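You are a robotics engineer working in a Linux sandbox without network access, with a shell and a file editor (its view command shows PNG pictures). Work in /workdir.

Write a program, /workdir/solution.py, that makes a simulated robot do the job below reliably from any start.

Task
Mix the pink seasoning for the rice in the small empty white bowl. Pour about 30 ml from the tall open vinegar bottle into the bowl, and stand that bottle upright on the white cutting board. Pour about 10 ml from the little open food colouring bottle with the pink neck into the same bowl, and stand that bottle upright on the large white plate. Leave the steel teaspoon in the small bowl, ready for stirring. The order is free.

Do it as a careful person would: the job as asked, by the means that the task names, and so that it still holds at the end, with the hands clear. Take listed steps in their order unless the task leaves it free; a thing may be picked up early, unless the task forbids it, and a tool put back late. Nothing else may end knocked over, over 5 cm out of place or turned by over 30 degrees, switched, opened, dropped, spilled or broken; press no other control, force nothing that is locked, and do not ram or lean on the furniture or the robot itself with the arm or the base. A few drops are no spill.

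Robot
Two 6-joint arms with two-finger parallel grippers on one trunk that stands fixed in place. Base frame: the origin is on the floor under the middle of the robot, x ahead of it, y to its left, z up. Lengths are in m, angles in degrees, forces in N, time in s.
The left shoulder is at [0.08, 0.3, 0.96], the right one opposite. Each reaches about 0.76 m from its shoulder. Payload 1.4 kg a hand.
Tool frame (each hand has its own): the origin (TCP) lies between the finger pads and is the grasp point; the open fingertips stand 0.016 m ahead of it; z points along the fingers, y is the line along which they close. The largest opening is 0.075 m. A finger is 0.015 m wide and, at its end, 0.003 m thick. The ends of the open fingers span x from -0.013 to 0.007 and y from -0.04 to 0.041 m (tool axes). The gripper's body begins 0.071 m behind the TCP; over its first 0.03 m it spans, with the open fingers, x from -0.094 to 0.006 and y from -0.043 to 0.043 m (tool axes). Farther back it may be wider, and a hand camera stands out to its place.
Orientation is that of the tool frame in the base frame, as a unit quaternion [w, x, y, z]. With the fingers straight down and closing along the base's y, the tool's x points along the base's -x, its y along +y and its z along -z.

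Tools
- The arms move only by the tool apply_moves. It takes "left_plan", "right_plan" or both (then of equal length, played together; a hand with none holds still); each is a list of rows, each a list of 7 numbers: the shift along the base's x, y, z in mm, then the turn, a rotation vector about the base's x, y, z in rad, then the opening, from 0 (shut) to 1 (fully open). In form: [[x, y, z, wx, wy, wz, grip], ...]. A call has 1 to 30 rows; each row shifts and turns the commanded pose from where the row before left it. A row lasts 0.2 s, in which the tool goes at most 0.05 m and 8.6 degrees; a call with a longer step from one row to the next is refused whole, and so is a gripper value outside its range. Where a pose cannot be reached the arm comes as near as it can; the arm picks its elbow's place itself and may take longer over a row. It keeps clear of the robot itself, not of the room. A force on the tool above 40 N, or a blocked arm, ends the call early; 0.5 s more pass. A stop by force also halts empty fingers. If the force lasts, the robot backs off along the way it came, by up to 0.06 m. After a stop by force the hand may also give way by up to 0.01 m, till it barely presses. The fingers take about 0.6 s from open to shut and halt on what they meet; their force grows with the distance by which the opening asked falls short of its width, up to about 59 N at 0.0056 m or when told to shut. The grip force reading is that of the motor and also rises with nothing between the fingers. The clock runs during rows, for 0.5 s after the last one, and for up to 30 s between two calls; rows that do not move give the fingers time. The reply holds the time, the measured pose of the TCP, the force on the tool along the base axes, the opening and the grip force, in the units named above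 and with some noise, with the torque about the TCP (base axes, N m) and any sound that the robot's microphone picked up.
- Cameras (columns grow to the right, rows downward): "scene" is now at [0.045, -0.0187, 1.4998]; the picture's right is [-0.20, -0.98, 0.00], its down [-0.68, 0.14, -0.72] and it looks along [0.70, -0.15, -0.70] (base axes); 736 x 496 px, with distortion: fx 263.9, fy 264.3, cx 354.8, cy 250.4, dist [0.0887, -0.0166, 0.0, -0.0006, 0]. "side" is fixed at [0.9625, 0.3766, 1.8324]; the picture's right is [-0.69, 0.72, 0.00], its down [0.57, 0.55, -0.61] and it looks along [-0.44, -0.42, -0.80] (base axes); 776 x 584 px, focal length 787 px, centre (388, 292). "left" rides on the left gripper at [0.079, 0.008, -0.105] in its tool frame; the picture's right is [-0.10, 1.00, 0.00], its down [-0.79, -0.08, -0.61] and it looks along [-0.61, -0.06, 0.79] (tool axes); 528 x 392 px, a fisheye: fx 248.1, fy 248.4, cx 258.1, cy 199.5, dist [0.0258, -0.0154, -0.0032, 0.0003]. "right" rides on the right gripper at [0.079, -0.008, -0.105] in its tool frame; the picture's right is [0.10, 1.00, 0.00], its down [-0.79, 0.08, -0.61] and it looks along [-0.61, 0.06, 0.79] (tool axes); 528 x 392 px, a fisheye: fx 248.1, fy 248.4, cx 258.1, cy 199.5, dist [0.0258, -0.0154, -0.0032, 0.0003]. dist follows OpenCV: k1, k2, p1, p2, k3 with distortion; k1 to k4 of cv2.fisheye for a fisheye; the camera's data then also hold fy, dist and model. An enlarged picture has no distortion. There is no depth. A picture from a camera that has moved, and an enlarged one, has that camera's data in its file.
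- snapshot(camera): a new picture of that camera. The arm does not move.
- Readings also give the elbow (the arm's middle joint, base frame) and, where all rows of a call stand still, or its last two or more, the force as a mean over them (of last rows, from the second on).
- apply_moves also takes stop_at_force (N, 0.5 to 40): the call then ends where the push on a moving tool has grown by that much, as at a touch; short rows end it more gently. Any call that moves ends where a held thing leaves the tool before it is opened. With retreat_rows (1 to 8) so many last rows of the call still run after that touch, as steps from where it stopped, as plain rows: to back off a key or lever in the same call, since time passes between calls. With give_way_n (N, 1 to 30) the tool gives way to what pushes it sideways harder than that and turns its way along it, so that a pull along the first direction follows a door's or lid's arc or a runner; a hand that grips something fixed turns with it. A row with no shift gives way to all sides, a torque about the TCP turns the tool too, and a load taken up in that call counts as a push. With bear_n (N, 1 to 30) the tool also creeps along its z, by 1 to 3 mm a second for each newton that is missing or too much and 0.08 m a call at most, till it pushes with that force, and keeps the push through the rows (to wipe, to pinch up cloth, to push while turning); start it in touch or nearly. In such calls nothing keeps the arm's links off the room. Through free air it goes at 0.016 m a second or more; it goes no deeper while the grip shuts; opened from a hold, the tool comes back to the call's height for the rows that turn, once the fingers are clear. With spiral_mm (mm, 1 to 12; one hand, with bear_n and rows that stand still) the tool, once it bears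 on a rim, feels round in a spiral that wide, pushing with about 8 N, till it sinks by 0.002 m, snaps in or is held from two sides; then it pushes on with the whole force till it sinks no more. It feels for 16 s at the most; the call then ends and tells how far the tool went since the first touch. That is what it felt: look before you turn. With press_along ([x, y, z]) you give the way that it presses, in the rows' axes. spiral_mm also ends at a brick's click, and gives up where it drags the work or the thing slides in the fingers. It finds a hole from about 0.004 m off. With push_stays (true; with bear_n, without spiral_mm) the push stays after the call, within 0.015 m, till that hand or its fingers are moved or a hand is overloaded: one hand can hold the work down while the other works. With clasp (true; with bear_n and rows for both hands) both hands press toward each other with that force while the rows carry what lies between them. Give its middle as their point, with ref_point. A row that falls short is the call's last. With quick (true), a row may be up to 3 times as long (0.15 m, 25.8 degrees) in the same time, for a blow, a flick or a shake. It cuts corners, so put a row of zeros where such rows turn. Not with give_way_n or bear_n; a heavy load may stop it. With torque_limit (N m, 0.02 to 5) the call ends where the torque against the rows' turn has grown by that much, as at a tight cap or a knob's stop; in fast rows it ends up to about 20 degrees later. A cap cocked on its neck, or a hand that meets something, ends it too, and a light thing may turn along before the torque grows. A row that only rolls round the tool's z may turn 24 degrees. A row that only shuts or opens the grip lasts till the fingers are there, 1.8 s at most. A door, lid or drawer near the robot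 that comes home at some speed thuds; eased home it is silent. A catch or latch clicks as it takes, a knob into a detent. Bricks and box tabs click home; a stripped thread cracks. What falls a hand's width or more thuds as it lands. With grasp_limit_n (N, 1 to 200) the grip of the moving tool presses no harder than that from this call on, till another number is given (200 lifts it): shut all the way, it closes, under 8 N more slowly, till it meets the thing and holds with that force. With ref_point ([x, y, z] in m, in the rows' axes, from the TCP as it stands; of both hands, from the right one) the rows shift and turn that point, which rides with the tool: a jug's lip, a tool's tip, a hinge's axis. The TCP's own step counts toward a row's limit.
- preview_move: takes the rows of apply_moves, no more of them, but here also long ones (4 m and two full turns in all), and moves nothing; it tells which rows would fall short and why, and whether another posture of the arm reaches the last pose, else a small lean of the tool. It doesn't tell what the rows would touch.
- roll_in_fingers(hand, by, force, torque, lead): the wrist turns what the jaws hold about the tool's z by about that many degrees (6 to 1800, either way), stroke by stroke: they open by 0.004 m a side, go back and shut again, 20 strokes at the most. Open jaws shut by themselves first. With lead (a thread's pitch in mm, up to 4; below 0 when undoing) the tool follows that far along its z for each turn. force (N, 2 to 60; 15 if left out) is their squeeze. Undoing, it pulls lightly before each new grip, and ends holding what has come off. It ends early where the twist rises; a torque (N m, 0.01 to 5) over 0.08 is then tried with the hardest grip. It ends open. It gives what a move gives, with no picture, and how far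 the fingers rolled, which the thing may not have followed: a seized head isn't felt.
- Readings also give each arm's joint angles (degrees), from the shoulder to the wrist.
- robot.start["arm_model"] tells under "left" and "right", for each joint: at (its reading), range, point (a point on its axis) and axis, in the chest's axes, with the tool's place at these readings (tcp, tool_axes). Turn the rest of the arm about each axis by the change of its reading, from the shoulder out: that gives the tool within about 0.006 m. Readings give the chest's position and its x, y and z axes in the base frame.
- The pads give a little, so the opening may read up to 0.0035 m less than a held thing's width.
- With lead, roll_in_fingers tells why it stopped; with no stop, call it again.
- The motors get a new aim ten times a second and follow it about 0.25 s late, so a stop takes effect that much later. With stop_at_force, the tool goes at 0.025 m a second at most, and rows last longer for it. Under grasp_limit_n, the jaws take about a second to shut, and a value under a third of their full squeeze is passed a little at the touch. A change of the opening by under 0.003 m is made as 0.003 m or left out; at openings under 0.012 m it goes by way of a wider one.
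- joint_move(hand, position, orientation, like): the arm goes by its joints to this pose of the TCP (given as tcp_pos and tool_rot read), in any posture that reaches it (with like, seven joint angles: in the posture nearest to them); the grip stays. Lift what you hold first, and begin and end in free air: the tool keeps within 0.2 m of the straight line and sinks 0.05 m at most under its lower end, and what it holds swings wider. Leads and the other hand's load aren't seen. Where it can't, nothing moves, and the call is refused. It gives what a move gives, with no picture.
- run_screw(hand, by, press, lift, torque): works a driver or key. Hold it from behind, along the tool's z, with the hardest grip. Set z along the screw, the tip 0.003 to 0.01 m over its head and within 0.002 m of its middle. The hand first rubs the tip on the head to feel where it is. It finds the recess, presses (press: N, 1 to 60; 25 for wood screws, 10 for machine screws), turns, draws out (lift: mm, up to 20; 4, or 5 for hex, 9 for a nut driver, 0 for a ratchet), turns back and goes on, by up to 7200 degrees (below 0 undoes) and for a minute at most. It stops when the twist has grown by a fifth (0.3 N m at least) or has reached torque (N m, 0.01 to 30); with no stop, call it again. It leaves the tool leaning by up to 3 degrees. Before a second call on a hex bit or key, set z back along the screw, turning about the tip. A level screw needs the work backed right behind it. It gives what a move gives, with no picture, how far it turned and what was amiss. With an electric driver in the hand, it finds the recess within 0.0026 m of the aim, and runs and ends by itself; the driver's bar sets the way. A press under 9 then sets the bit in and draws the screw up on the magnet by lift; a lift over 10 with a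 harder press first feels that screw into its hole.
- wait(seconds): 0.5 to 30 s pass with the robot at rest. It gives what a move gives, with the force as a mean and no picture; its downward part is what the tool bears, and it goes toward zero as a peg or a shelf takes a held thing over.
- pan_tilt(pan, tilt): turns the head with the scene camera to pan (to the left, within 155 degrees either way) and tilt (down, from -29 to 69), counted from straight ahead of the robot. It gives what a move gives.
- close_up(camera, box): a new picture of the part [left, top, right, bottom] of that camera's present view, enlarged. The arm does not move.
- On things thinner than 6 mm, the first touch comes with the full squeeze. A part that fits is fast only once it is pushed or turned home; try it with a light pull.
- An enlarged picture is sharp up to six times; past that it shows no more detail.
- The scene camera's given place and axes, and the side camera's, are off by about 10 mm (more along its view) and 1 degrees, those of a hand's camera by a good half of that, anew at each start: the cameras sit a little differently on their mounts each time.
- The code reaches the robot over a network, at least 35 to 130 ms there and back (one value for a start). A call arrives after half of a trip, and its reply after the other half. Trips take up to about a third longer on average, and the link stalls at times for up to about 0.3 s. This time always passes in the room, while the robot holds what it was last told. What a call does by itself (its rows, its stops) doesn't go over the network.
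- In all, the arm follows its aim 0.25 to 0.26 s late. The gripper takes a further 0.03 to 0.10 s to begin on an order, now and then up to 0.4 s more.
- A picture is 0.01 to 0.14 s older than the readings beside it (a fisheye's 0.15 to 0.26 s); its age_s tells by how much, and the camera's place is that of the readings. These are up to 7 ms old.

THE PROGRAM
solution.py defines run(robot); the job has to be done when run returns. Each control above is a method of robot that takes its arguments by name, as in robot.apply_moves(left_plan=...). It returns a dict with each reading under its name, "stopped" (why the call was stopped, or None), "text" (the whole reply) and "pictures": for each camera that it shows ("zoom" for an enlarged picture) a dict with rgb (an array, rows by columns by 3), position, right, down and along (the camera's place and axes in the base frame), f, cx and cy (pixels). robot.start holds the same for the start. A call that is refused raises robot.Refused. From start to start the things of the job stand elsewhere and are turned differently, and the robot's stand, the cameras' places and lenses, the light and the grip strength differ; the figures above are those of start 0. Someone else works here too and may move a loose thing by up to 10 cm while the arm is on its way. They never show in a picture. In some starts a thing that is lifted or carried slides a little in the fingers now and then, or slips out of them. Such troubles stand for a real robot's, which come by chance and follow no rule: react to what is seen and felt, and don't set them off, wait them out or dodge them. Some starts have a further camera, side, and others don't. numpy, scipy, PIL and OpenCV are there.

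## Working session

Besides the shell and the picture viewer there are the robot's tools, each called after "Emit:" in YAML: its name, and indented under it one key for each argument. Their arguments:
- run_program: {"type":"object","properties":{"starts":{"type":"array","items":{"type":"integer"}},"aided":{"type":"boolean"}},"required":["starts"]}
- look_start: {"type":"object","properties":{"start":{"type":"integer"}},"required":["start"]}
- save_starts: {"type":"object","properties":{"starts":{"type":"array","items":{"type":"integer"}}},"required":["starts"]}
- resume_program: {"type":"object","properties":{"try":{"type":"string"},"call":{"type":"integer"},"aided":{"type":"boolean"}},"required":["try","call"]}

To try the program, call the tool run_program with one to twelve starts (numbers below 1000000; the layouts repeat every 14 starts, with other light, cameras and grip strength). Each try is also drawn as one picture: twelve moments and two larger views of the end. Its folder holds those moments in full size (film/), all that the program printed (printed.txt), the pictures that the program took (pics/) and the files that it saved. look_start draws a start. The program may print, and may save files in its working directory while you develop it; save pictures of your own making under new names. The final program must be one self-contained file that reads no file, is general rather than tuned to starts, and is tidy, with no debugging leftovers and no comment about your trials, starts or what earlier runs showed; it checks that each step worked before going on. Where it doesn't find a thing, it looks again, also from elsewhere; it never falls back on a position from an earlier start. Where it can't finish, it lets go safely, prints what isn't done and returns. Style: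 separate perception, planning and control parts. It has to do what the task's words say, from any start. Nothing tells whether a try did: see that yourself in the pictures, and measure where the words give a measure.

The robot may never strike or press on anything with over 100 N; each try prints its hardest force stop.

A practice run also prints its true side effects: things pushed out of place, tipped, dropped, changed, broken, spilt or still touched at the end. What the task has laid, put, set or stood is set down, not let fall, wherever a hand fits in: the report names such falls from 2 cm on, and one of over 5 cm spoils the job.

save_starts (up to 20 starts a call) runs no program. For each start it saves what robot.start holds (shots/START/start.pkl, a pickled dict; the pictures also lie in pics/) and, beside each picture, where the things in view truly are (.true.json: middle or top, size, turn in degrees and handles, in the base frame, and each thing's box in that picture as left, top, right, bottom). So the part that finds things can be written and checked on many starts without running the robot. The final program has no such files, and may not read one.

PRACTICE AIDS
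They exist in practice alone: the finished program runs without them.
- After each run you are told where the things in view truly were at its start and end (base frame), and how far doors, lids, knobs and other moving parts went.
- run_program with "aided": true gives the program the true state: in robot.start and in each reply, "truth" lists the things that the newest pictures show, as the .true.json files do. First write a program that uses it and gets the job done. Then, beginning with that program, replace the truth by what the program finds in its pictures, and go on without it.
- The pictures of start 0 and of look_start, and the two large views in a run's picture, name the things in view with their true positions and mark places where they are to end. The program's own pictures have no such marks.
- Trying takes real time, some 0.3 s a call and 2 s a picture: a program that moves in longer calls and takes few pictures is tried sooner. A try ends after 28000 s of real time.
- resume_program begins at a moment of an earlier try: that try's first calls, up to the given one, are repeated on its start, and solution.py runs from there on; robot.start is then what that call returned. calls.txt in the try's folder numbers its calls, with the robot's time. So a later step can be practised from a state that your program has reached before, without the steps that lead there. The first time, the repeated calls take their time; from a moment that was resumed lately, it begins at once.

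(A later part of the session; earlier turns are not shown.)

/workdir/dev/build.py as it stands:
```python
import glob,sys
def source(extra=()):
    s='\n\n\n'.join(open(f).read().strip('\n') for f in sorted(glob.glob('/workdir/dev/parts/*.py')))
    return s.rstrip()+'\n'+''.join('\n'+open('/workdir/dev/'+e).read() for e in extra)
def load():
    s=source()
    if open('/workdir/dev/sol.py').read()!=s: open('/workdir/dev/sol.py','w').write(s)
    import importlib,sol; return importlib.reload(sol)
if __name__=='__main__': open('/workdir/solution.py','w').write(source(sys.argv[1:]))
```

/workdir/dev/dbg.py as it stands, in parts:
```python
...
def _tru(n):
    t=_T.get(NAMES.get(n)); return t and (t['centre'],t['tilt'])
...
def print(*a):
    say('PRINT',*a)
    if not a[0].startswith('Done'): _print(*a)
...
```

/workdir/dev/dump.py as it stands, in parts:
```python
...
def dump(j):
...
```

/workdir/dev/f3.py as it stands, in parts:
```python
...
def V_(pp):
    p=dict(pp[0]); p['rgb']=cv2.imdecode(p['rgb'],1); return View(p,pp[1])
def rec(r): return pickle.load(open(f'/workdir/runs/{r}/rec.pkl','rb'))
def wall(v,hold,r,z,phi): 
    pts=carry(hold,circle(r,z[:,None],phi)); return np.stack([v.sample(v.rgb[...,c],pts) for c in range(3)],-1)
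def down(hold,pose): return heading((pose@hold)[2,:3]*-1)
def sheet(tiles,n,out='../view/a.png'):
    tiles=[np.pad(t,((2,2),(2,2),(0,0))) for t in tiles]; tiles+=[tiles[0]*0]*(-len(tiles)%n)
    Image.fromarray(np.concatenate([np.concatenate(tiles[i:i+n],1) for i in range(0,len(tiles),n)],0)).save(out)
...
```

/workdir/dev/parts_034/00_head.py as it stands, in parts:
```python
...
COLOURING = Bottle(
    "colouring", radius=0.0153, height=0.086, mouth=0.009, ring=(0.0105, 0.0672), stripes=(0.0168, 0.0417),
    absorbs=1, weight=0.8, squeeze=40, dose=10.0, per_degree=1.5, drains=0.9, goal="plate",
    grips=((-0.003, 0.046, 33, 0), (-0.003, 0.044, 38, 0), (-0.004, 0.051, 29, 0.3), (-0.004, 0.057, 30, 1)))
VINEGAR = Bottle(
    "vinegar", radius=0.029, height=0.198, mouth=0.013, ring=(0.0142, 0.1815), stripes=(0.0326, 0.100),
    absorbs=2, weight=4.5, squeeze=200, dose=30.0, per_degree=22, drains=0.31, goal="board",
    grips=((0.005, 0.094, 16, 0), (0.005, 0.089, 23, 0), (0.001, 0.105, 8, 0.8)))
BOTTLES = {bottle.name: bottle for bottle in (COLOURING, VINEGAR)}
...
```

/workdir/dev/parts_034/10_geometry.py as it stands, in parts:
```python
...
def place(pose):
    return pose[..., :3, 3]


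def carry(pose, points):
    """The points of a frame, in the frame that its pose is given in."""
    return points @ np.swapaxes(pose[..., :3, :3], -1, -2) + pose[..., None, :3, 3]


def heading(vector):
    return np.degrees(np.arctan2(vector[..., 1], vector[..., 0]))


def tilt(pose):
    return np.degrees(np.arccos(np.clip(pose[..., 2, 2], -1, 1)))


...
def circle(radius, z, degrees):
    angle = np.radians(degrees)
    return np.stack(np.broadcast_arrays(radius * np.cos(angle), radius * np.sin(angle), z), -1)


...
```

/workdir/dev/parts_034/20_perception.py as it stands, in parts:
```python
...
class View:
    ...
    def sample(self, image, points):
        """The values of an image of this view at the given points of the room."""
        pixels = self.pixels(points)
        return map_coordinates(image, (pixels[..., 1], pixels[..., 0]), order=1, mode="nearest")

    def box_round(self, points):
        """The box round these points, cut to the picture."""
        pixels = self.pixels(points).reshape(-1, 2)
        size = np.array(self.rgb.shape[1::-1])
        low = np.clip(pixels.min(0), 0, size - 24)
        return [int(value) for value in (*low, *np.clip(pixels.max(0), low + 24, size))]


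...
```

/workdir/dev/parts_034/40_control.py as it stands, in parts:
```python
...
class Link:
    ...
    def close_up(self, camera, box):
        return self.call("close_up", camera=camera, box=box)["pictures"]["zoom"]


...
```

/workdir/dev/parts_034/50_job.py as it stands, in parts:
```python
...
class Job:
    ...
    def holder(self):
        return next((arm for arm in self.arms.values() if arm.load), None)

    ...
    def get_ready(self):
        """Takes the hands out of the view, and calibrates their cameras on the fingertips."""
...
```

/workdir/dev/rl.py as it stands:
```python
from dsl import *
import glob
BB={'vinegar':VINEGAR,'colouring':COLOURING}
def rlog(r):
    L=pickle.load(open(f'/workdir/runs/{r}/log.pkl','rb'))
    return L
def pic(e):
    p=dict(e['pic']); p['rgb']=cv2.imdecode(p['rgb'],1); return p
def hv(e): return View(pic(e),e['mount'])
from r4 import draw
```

View /workdir/view/a.png

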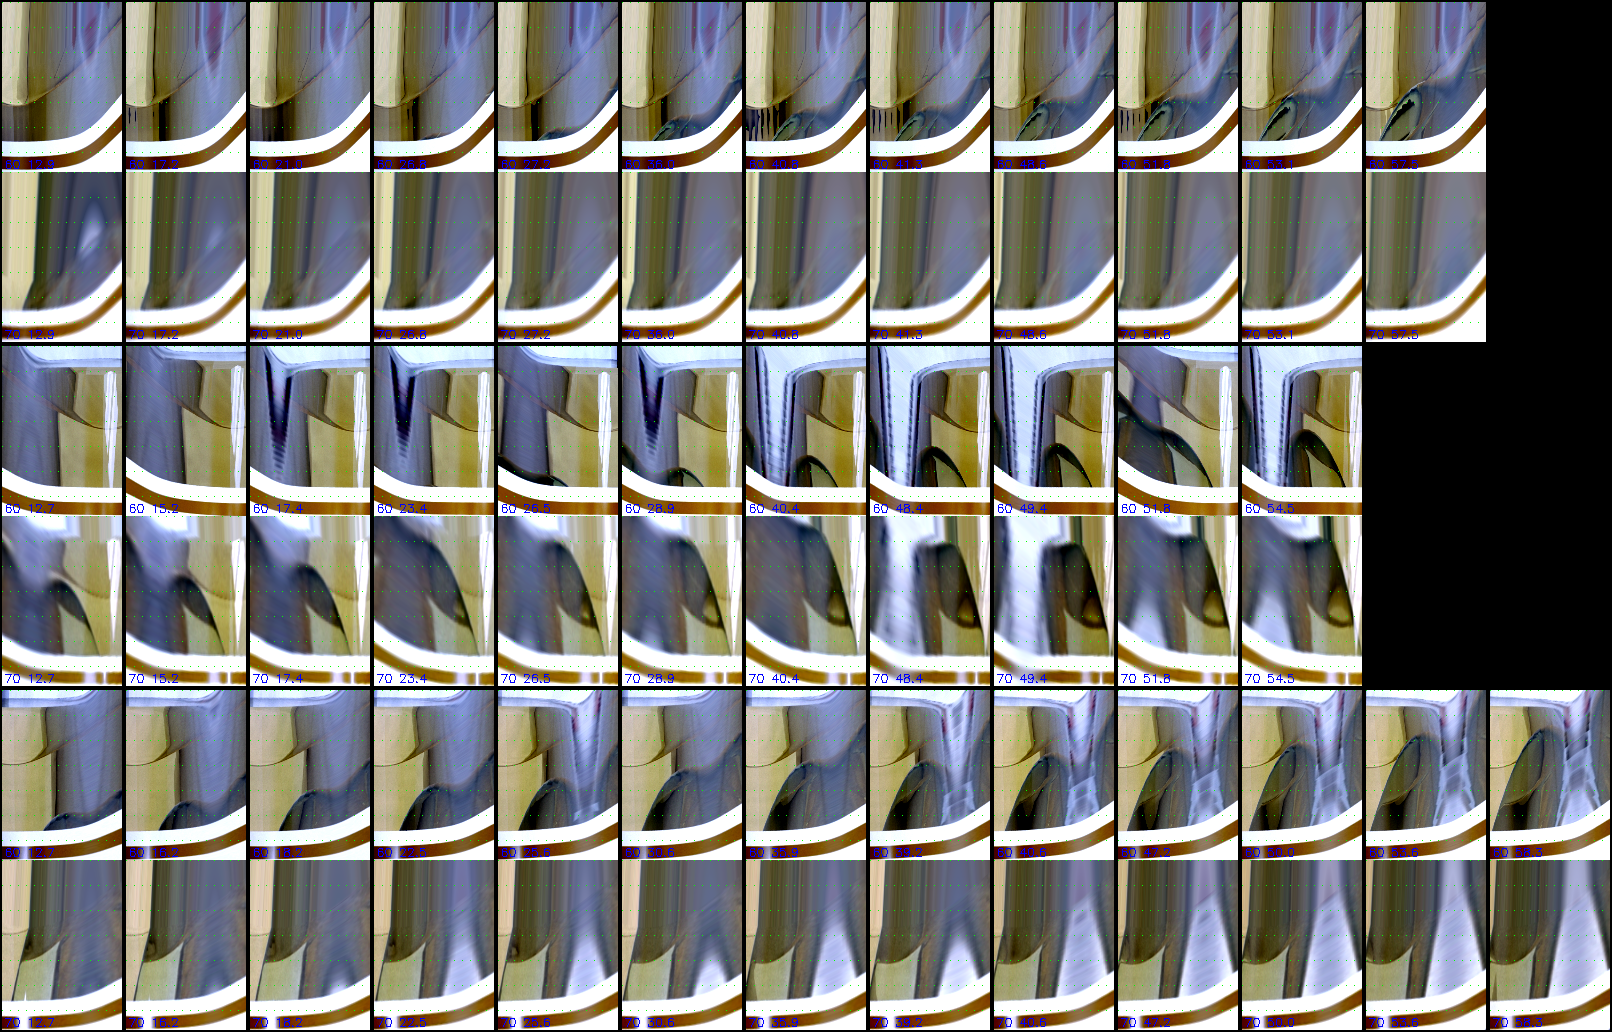

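```bash
cd /workdir/dev && cat > f5.py <<'E'
from f3 import *
# bore: cut through the axis, across the line of sight, upright bottles
tiles=[]
for r,B,k in (('035_start221','colouring',2),('035_start247','colouring',2),('035_start232','colouring',3),('035_start221','vinegar',0),('035_start247','vinegar',0),('035_start232','vinegar',1)):
    E=[e for e in rlog(r) if e.get('B')==B and not e['held'] and e['res'][0]>.55]; e=E[k]; v=hv(e); hold=e['res'][1]; b=BB[B]
    eye=carry(inv(hold),place(v.pose)[None])[0]; a=heading(eye); D=np.hypot(*eye[:2])
    R=b.radius*1.15; rr=np.linspace(-R,R,500); z=np.linspace(-.002,b.stripes[0]+.004,int(500*(b.stripes[0]+.006)/(2*R)))
    ang=np.degrees(np.arccos(np.abs(rr)/D))*np.sign(rr)
    pts=carry(hold,circle(np.abs(rr),z[:,None],a+ang)); u=np.ascontiguousarray(np.stack([v.sample(v.rgb[...,c],pts) for c in range(3)],-1).astype(np.uint8))
    for t in (np.arange(.012,.0161,.001) if B=='colouring' else np.arange(.025,.0301,.001)):
        for s in (1,-1): u[::8,int(round((s*t+R)/(2*R)*499))]=(0,255,0)
    tiles.append(np.pad(u,((0,330-len(u)),(0,0),(0,0))))
sheet(tiles,3)
E
python3 f5.py
```

```text
(no output)
```

View /workdir/view/a.png

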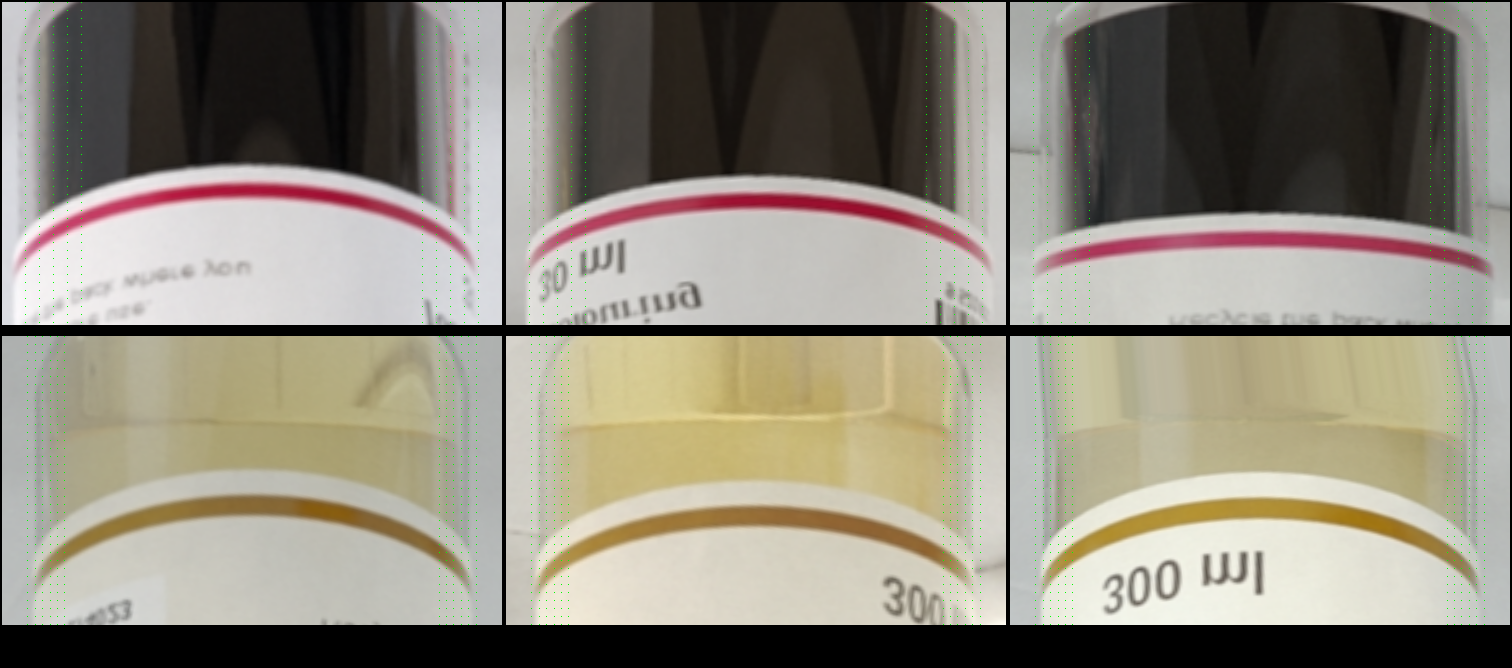

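```bash
cd /workdir/dev && cat > f6.py <<'E'
from f3 import *
from scipy.ndimage import gaussian_filter
RV=.0265
def fitrun(r):
    R=[x for x in rec(r) if x['B']=='vinegar']; U=[]
    z=np.arange(-.002,.034,.0001); phi=np.arange(-60,60,.5)
    for x in R:
        t,hold,pose,views=x['hand'][0]; v=V_(views[1]); eye=carry(inv(hold),place(v.pose)[None])[0]
        top=down(hold,pose)+180; side=np.sign((heading(eye)-top+180)%360-180)
        u=wall(v,hold,RV,z,top+side*phi); g=np.log(u+10); g=gaussian_filter(g,(1.5,1.5,0))
        U.append((u,np.gradient(g,axis=0).mean(-1),np.gradient(g,axis=1).mean(-1),tilt(pose@hold),x['pools'][1][3]))
    def score(k,p0):
        u,gz,gp,th,_=U[k]; s=np.arange(0,40,.5); z0=np.arange(0,.027,.0001)
        zz=z0[:,None]+RV*np.tan(np.radians(th))*(1-np.cos(np.radians(s))); sl=RV*np.tan(np.radians(th))*np.sin(np.radians(s))*np.radians(.5)/.0001
        I=[(zz-z[0])/.0001,(p0+s-phi[0])/.5+0*zz]; e=(-map_coordinates(gz,I,order=1)+sl*map_coordinates(gp,I,order=1))/np.hypot(1,sl)
        ok=zz<.0275; return z0,(np.clip(e,-.02,.02)*ok).sum(1)
    p0=max(np.arange(-12,12.1,1),key=lambda p:sum(score(k,p)[1].max() for k in range(len(U))))
    out=[];tiles=[]
    for k,(u,_,_,th,vol) in enumerate(U):
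        z0,s=score(k,p0); zb=z0[s.argmax()]; out.append((vol,zb+RV*np.tan(np.radians(th)),s.max(),th))
        m=u[40:280].mean((0,1)); u=np.ascontiguousarray(np.clip((u-m)*3+128,0,255).astype(np.uint8)[::2,::2])
        for a in np.arange(-40,41,4): cv2.circle(u,(int((p0+a-phi[0])),int((zb+RV*np.tan(np.radians(th))*(1-np.cos(np.radians(a)))-z[0])/.0002)),1,(255,0,0),-1)
        tiles.append(u)
    return np.array(out),tiles,p0
T=[];D={}
for r in sys.argv[1:]:
    o,t,p0=fitrun(r); T+=t[:13]+[t[0]*0]*(13-len(t)); D[r]=o
    print(r,p0,' '.join(f'{v:.1f}:{(o[-1,1]-h)*-np.pi*RV**2*1e6:.1f}({s:.1f},{th:.1f})' for v,h,s,th in o))
sheet(T,13); pickle.dump(D,open('vin.pkl','wb'))
E
python3 f6.py 035_start221 035_start232 035_start247
```

```text
035_start221 9.0 12.9:0.6(0.6,59.8) 17.2:-0.5(0.8,59.4) 21.0:-0.7(0.7,59.3) 26.8:-1.0(0.7,59.3) 27.2:-1.4(0.8,59.2) 36.0:14.2(0.7,59.3) 40.8:-1.6(0.7,59.1) 41.3:9.8(0.9,59.1) 48.6:7.0(1.1,59.2) 51.8:4.7(1.2,58.9) 53.1:2.4(1.2,58.6) 57.5:-0.0(1.2,58.9)
035_start232 0.0 12.7:-27.9(0.7,59.8) 15.2:-37.9(0.8,58.3) 17.4:-27.6(0.7,59.9) 23.4:-27.4(0.7,59.9) 26.5:-28.3(0.6,59.8) 28.9:18.1(0.8,59.9) 40.4:11.0(1.2,59.9) 48.4:7.9(1.4,60.2) 49.4:5.6(1.4,60.0) 51.8:-0.8(0.8,57.5) 54.5:-0.0(1.6,60.1)
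035_start247 -1.0 12.7:41.9(0.8,58.9) 16.2:36.5(1.1,59.1) 18.2:31.9(1.3,58.9) 22.5:29.2(1.4,59.1) 25.6:26.4(1.5,59.3) 30.6:20.4(1.5,58.3) 35.9:17.1(1.5,58.4) 39.2:16.9(1.2,59.0) 40.6:13.4(1.3,58.9) 47.2:10.8(1.3,58.8) 50.0:7.6(1.2,58.7) 53.6:3.9(1.4,58.8) 58.3:-0.0(1.4,58.5)
```

View /workdir/view/a.png

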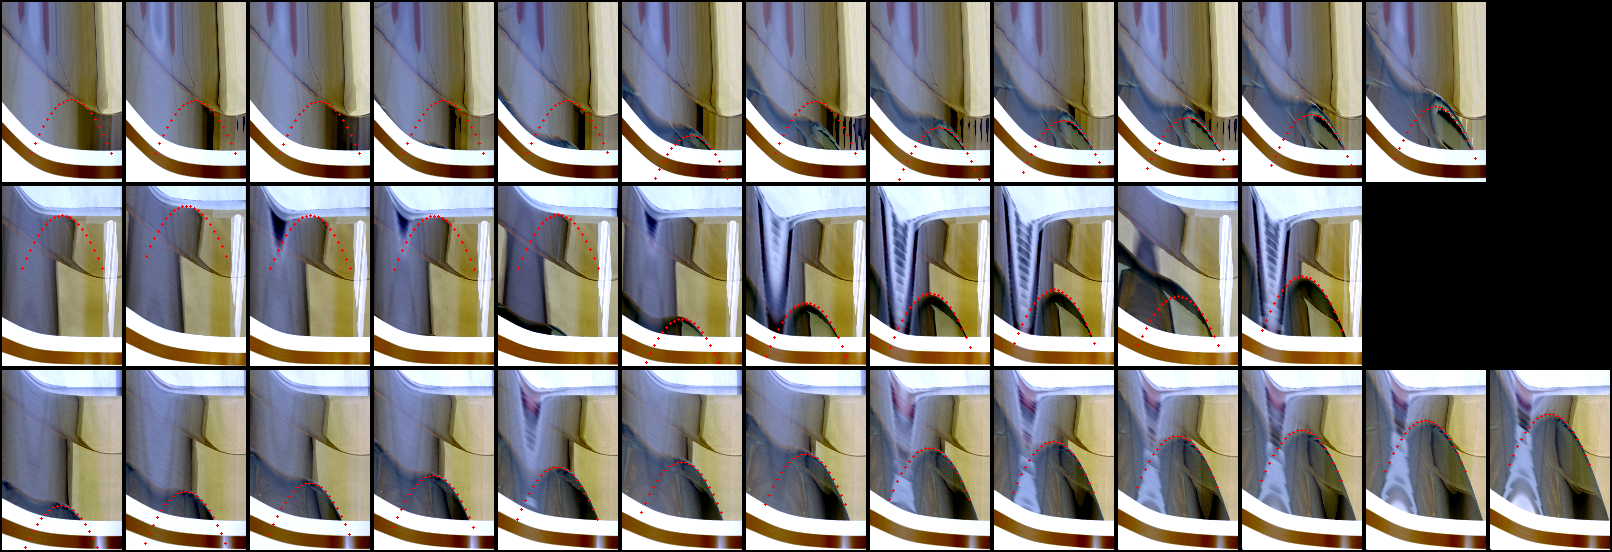

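```bash
cd /workdir/dev && sed -n '/^class Scene/,/def pool(self)/p' parts/20_perception.py && cat > lev.py <<'E'
# ---- level pictures before and after ----
_LEV=[]
def _levels(job,tag):
    for n,b in BOTTLES.items():
        if n not in job.scene.things: continue
        p=job.scene.things[n]; m=.012
        pts=carry(p,circle(b.radius+m,np.array([b.stripes[0]-m,b.ring[1]+m])[:,None],np.arange(0,360,30)).reshape(-1,3))
        pic=dict(job.link.close_up('scene',job.scene.wide.box_round(pts))); pic['rgb']=cv2.imencode('.png',np.asarray(pic['rgb']))[1]
        _LEV.append(dict(tag=tag,B=n,pose=p,pic=pic,T=_tru(n)))
    pickle.dump(_LEV,open('lev.pkl','wb'))
_survey=Job.survey
def survey(job,*needed):
    _survey(job,*needed)
    if not job.holder() and (needed==tuple(BOTTLES)): _levels(job,(job.link.readings['time'],[round(float(d.poured),1) for d in job.dosings.values()]))
Job.survey=survey
E
cat > exp2.py <<'E'
def _run(s): s.get_ready(); s.survey(*BOTTLES)
Job.run=_run
E
python3 build.py dbg.py lev.py exp2.py
```

```text
class Scene:
    """Where the things are, as the scene camera sees them."""

    def __init__(self, link):
        self.link = link
        self.things = {}
        self.offsets = {}    # from this camera's places to each hand's
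        self.sightings = {}  # what a hand's camera has found and this one has yet to confirm
        self.wide = self.exact_bowl = None

    def turn_head(self, pan, down):
        self.link.call("pan_tilt", pan=pan, tilt=down)
        self.wide, self.exact_bowl = View(self.link.snapshot("scene")), None

    def offset(self, hand):
        """A hand that has not looked for itself yet goes by what the other has found."""
        return self.offsets.get(hand, next(iter(self.offsets.values()), np.eye(4)))

    def for_hand(self, hand):
        return {name: self.offset(hand) @ pose for name, pose in self.things.items()}

    def agree(self, hand, name, pose):
        """Takes in that a hand's camera finds the thing at this pose.

        Well off its expected place it may have been moved, so this camera has to see it as well.
        """
        self.sightings[name] = hand, pose
        known = middle_of(name, self.things[name])
        if apart(middle_of(name, pose), self.offset(hand) @ known) > 0.015:
            score, now = self.find(self.overview(), name, area_round(known, 0.04))
            if score < CLEAR[name] or apart(middle_of(name, now), known) > 0.008:
                raise Setback(f"the {name} is not quite where it was expected")
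        self.match_sighting(name)

    def match_sighting(self, name):
        if name in self.sightings:
            hand, pose = self.sightings.pop(name)
            self.offsets[hand] = shift(*place(middle_of(name, pose) - middle_of(name, self.things[name]))[:2])

    def support(self, pose):
        """What a bottle at this place stands on, and at which height."""
        if apart(pose, self.things["plate"]) < PLATE_FLAT:
            return "plate", COUNTER + PLATE_TOP
        if on_board(self.things["board"], place(pose)[None], 0.02)[0]:
            return "board", COUNTER + BOARD_TOP
        return "counter", COUNTER

    def on_goal(self, bottle):
        return self.support(self.things[bottle.name])[0] == bottle.goal

    def enlarge(self, points):
        return View(self.link.close_up("scene", self.wide.box_round(points)))

    def overview(self):
        halves = [[(0.31, a, COUNTER), (0.31, b, COUNTER), (0.96, a, COUNTER), (0.96, b, COUNTER),
                   (0.82, b, COUNTER + 0.22)] for a, b in ((0.52, -0.02), (0.02, -0.52))]
        return joined([self.enlarge(np.array(corners)) for corners in halves])

    def find(self, view, name, area):
        if name in OUTLINES:
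            return find_outline(view, name, area + [(0, 0), (0.1 * (name == "board"), 0)])
        if name in BOTTLES:
            pose = find_ring(view, BOTTLES[name], area, COUNTER)[1]
            foot = self.support(pose)[1] if {"plate", "board"} <= self.things.keys() else COUNTER
            return find_ring(view, BOTTLES[name], area_round(pose, 0.02), foot)
        over = ("bowl", *BOTTLES) if name in CAPS else CLEAR.keys() - {"spoon"}
        hidden = covered(view, {other: self.things[other] for other in over if other in self.things})
        return find_cap(view, CAPS[name], area, hidden) if name in CAPS else find_spoon(view, area, hidden)

    def update(self, view, names, area=WORK_AREA):
        """Finds the named things anew. Gives those that are not seen."""
        unseen = []
        for name in names:
            score, pose = self.find(view, name, area)
            if score > CLEAR[name]:
                self.things[name] = pose
                self.match_sighting(name)
            else:
                unseen.append(name)
        return unseen

    def view_of(self, name):
        size = norm(OUTLINES[name].points[:, :2], axis=1).max() + 0.025
        return self.enlarge(carry(self.things[name], circle(size, np.array([[0], [0.06]]), ROUND)))

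    def check_unmoved(self, name):
        """Makes sure that the board, plate or bowl is still in its place; a part of it may be hidden."""
        view = self.view_of(name)
        seen, pose = refit_outline(view, name, self.things[name], free=True)
        if seen < 0.35 or apart(on_counter(view, name, pose), self.things[name]) > 0.012:
            raise Setback(f"the {name} is not seen where it was")

    def bowl_in_full_view(self):
        view = self.view_of("bowl")
        seen, self.exact_bowl = refit_outline(view, "bowl", self.things["bowl"], free=True)
        if seen < CLEAR["bowl"]:
            raise Setback("the bowl is not in clear view")
        return view

    def pool(self):
```

Emit:
run_program:
  starts: [247,239]
  aided: true

```text
start 247: the program ran to its end; ended at 30 s after 26 calls; force stops 0; side effects: none; picture: runs/036_start247/film.png
truly, at the start (base frame, m): rice vinegar bottle middle [0.558, -0.1, 0.999], turned 16.0 degrees; small rice bowl middle [0.519, 0.055, 0.93], turned 121.0 degrees; board top [0.765, 0.03, 0.911], turned -88.0 degrees; food colouring bottle middle [0.391, 0.064, 0.943], turned -163.0 degrees; serving plate top [0.52, 0.27, 0.906], turned -90.0 degrees; teaspoon middle [0.418, -0.108, 0.907], turned 81.0 degrees; serving plate middle [0.52, 0.27, 0.91], turned -90.0 degrees; vinegar cap middle [0.5, -0.35, 0.908], turned -90.0 degrees; right unit drawer middle [0.577, -0.25, 0.78], slid to 0.0 (shut 0.0, open 0.475); colouring cap middle [0.6, 0.38, 0.908], turned -90.0 degrees; right middle cupboard door middle [0.379, 0.226, 0.51], turned to 0.0 degrees (shut 0.0, open 108.0)
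truly, at the end (base frame, m): rice vinegar bottle middle [0.558, -0.1, 0.999], turned 16.0 degrees; small rice bowl middle [0.519, 0.055, 0.93], turned 121.0 degrees; board top [0.765, 0.03, 0.911], turned -88.0 degrees; food colouring bottle middle [0.391, 0.064, 0.943], turned -163.0 degrees; serving plate top [0.52, 0.27, 0.906], turned -90.0 degrees; teaspoon middle [0.418, -0.108, 0.907], turned 81.0 degrees
truly, parts that move: right unit drawer slides from 0 (shut) to 475 (open) mm: 0 at the start, 0 to 0 on the way, 0 at the end; right middle cupboard door turns from 0 (shut) to 108 (open) degrees: 0 at the start, 0 to 0 on the way, 0 at the end

start 239: the program ran to its end; ended at 30 s after 26 calls; force stops 0; side effects: none; picture: runs/036_start239/film.png
truly, at the start (base frame, m): rice vinegar bottle middle [0.526, -0.28, 0.999], turned 117.0 degrees; small rice bowl middle [0.552, -0.116, 0.93], turned 173.0 degrees; board top [0.765, -0.07, 0.911], turned -88.0 degrees; food colouring bottle middle [0.42, 0.016, 0.943], turned 169.0 degrees; serving plate top [0.435, 0.205, 0.906], turned 89.0 degrees; teaspoon middle [0.379, -0.257, 0.907], turned 92.0 degrees; serving plate middle [0.435, 0.205, 0.91], turned 89.0 degrees; vinegar cap middle [0.5, -0.45, 0.908], turned -90.0 degrees; right unit drawer middle [0.577, -0.35, 0.78], slid to 0.0 (shut 0.0, open 0.475); colouring cap middle [0.6, 0.28, 0.908], turned -90.0 degrees; left middle cupboard door middle [0.379, 0.574, 0.51], turned to 0.0 degrees (shut 0.0, open 108.0)
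truly, at the end (base frame, m): rice vinegar bottle middle [0.526, -0.28, 0.999], turned 117.0 degrees; small rice bowl middle [0.552, -0.116, 0.93], turned 173.0 degrees; board top [0.765, -0.07, 0.911], turned -88.0 degrees; food colouring bottle middle [0.42, 0.016, 0.943], turned 169.0 degrees; serving plate top [0.435, 0.205, 0.906], turned 89.0 degrees; teaspoon middle [0.379, -0.257, 0.907], turned 92.0 degrees; vinegar cap middle [0.5, -0.45, 0.908], turned -90.0 degrees
truly, parts that move: right unit drawer slides from 0 (shut) to 475 (open) mm: 0 at the start, 0 to 0 on the way, 0 at the end; left middle cupboard door turns from 0 (shut) to 108 (open) degrees: 0 at the start, 0 to 0 on the way, 0 at the end
```

```bash
cd /workdir/dev && cp final_033.py ../solution.py && python3 - <<'E'
from f3 import *
T=[]
for r in ('036_start247','036_start239'):
    for e in pickle.load(open(f'/workdir/runs/{r}/lev.pkl','rb')):
        im=pic(e)['rgb']; print(im.shape,e['pic']['f']); s=520/im.shape[0]; im=cv2.resize(im,None,fx=s,fy=s,interpolation=cv2.INTER_AREA); w=im.shape[1]
        im=im[:,max(w//2-190,0):w//2+190]; T.append(np.pad(im,((0,520-len(im)),(0,380-im.shape[1]),(0,0))))
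sheet(T,4)
E
```

```text
(499, 736, 3) 3701.6
(499, 736, 3) 1919.0
(499, 736, 3) 3733.0
(499, 736, 3) 1873.4
```

View /workdir/view/a.png

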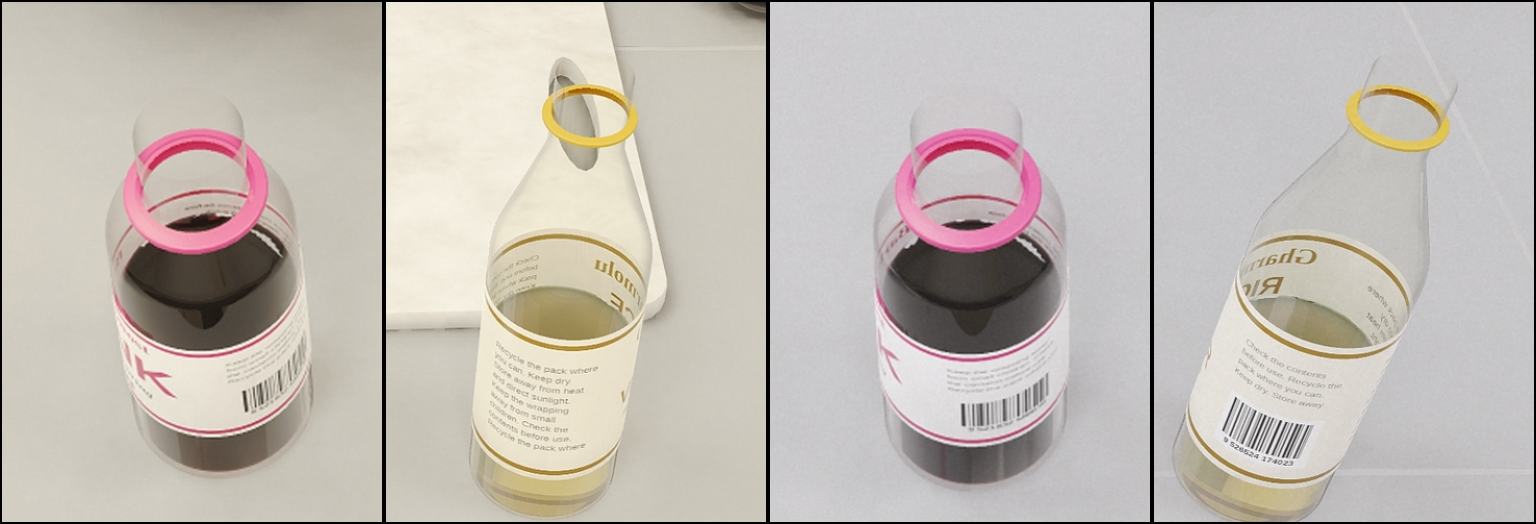

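```bash
cd /workdir/dev && cat > exp3.py <<'E'
Job.add_spoon=lambda s:True
_run0=run
def run(robot):
    g=np.random.default_rng(int(np.asarray(robot.start['pictures']['scene']['rgb']).sum()))
    object.__setattr__(COLOURING,'dose',float(g.uniform(9.3,12))); object.__setattr__(VINEGAR,'dose',float(g.uniform(20,34)))
    _run0(robot)
E
python3 build.py dbg.py lev.py exp3.py; grep -n "def robust_fit" -A22 parts/20_perception.py; grep -n "def find_ring" -A22 parts/20_perception.py
```

```text
172:def robust_fit(misses, values, noise, outlier):
173-    """Values that make the misses small. Each value is expected within about 1 of zero."""
174-    unit = np.eye(len(values))
175-    for _ in range(6):
176-        miss = misses(values)
177-        slopes = np.array([(misses(values + 1e-4 * step) - miss) / 1e-4 for step in unit])
178-        weighted = slopes / (1 + (miss / outlier) ** 2) ** 2 / noise ** 2
179-        values = values - np.linalg.solve(weighted @ slopes.T + unit, weighted @ miss + values)
180-    return values
181-
182-
183-def fit_lines(view, images, lines_at, start, spread, reaches, expected=None):
184-    """Fits a thing's pose to its lines. Gives the pose and, line by line, which points were seen.
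185-
186-    The spread tells how far each of the six freedoms may plausibly lie from the expected pose.
187-    """
188-    expected = start if expected is None else expected
189-    move, spin = step_between(np.eye(4), inv(expected) @ start)
190-    spread = np.asarray(spread, float)
191-    change = np.r_[move, np.degrees(spin)] / np.maximum(spread, 1e-9) * (spread > 0)
192-    for reach in reaches:
193-        pose = nudged(expected, change * spread)
194-        traces = [(lines.points, *trace(view, images, lines, pose, reach)) for lines in lines_at(pose)]
286:def find_ring(view, bottle, area, foot):
287-    """An upright bottle with its foot at the given height, by its neck ring."""
288-    radius, height = bottle.ring
289-    plan = PlanView(view, foot + height, area, 0.03, 0.001)
290-    colour = blurred(plan.of(tint(view, bottle.absorbs)), 0.8)
291-    thin = cv2.morphologyEx(colour, cv2.MORPH_TOPHAT, np.ones((9, 9), np.uint8))
292-    beside = np.r_[circle(radius - 0.006, 0, ROUND), circle(radius + 0.006, 0, ROUND)]
293-    score, pose = plan.best_match(np.tanh(thin / 0.2), [(circle(radius, 0, ROUND), beside)])
294-    return score, shift(z=foot - COUNTER) @ pose
295-
296-
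297-def find_cap(view, bottle, area, hidden):
298-    plan = PlanView(view, COUNTER + 0.012, area, 0.035, 0.002)
299-    colour = np.tanh(np.maximum(plan.of(tint(view, bottle.absorbs)), 0) / 0.4) * (plan.of(hidden) == 0)
300-    top = np.r_[circle(0.4 * bottle.mouth, 0, ROUND), circle(bottle.mouth, 0, ROUND)]
301-    return plan.best_match(colour, [(top, circle(bottle.mouth + 0.016, 0, ROUND))])
302-
303-
304-def spoon_parts():
305-    """Both flanks of the scoop, the handle and its end, about the middle of the spoon."""
306-    x, y = grid(np.arange(-0.016, SPOON_LENGTH + 0.018, 0.001), np.arange(-0.03, 0.0301, 0.001))
307-    scoop = (np.hypot((x - 0.022) / 0.022, y / 0.0145) - 1) * 0.0145
308-    handle = np.hypot(x - np.clip(x, 0.04, SPOON_LENGTH - 0.003), y) - 0.003
```

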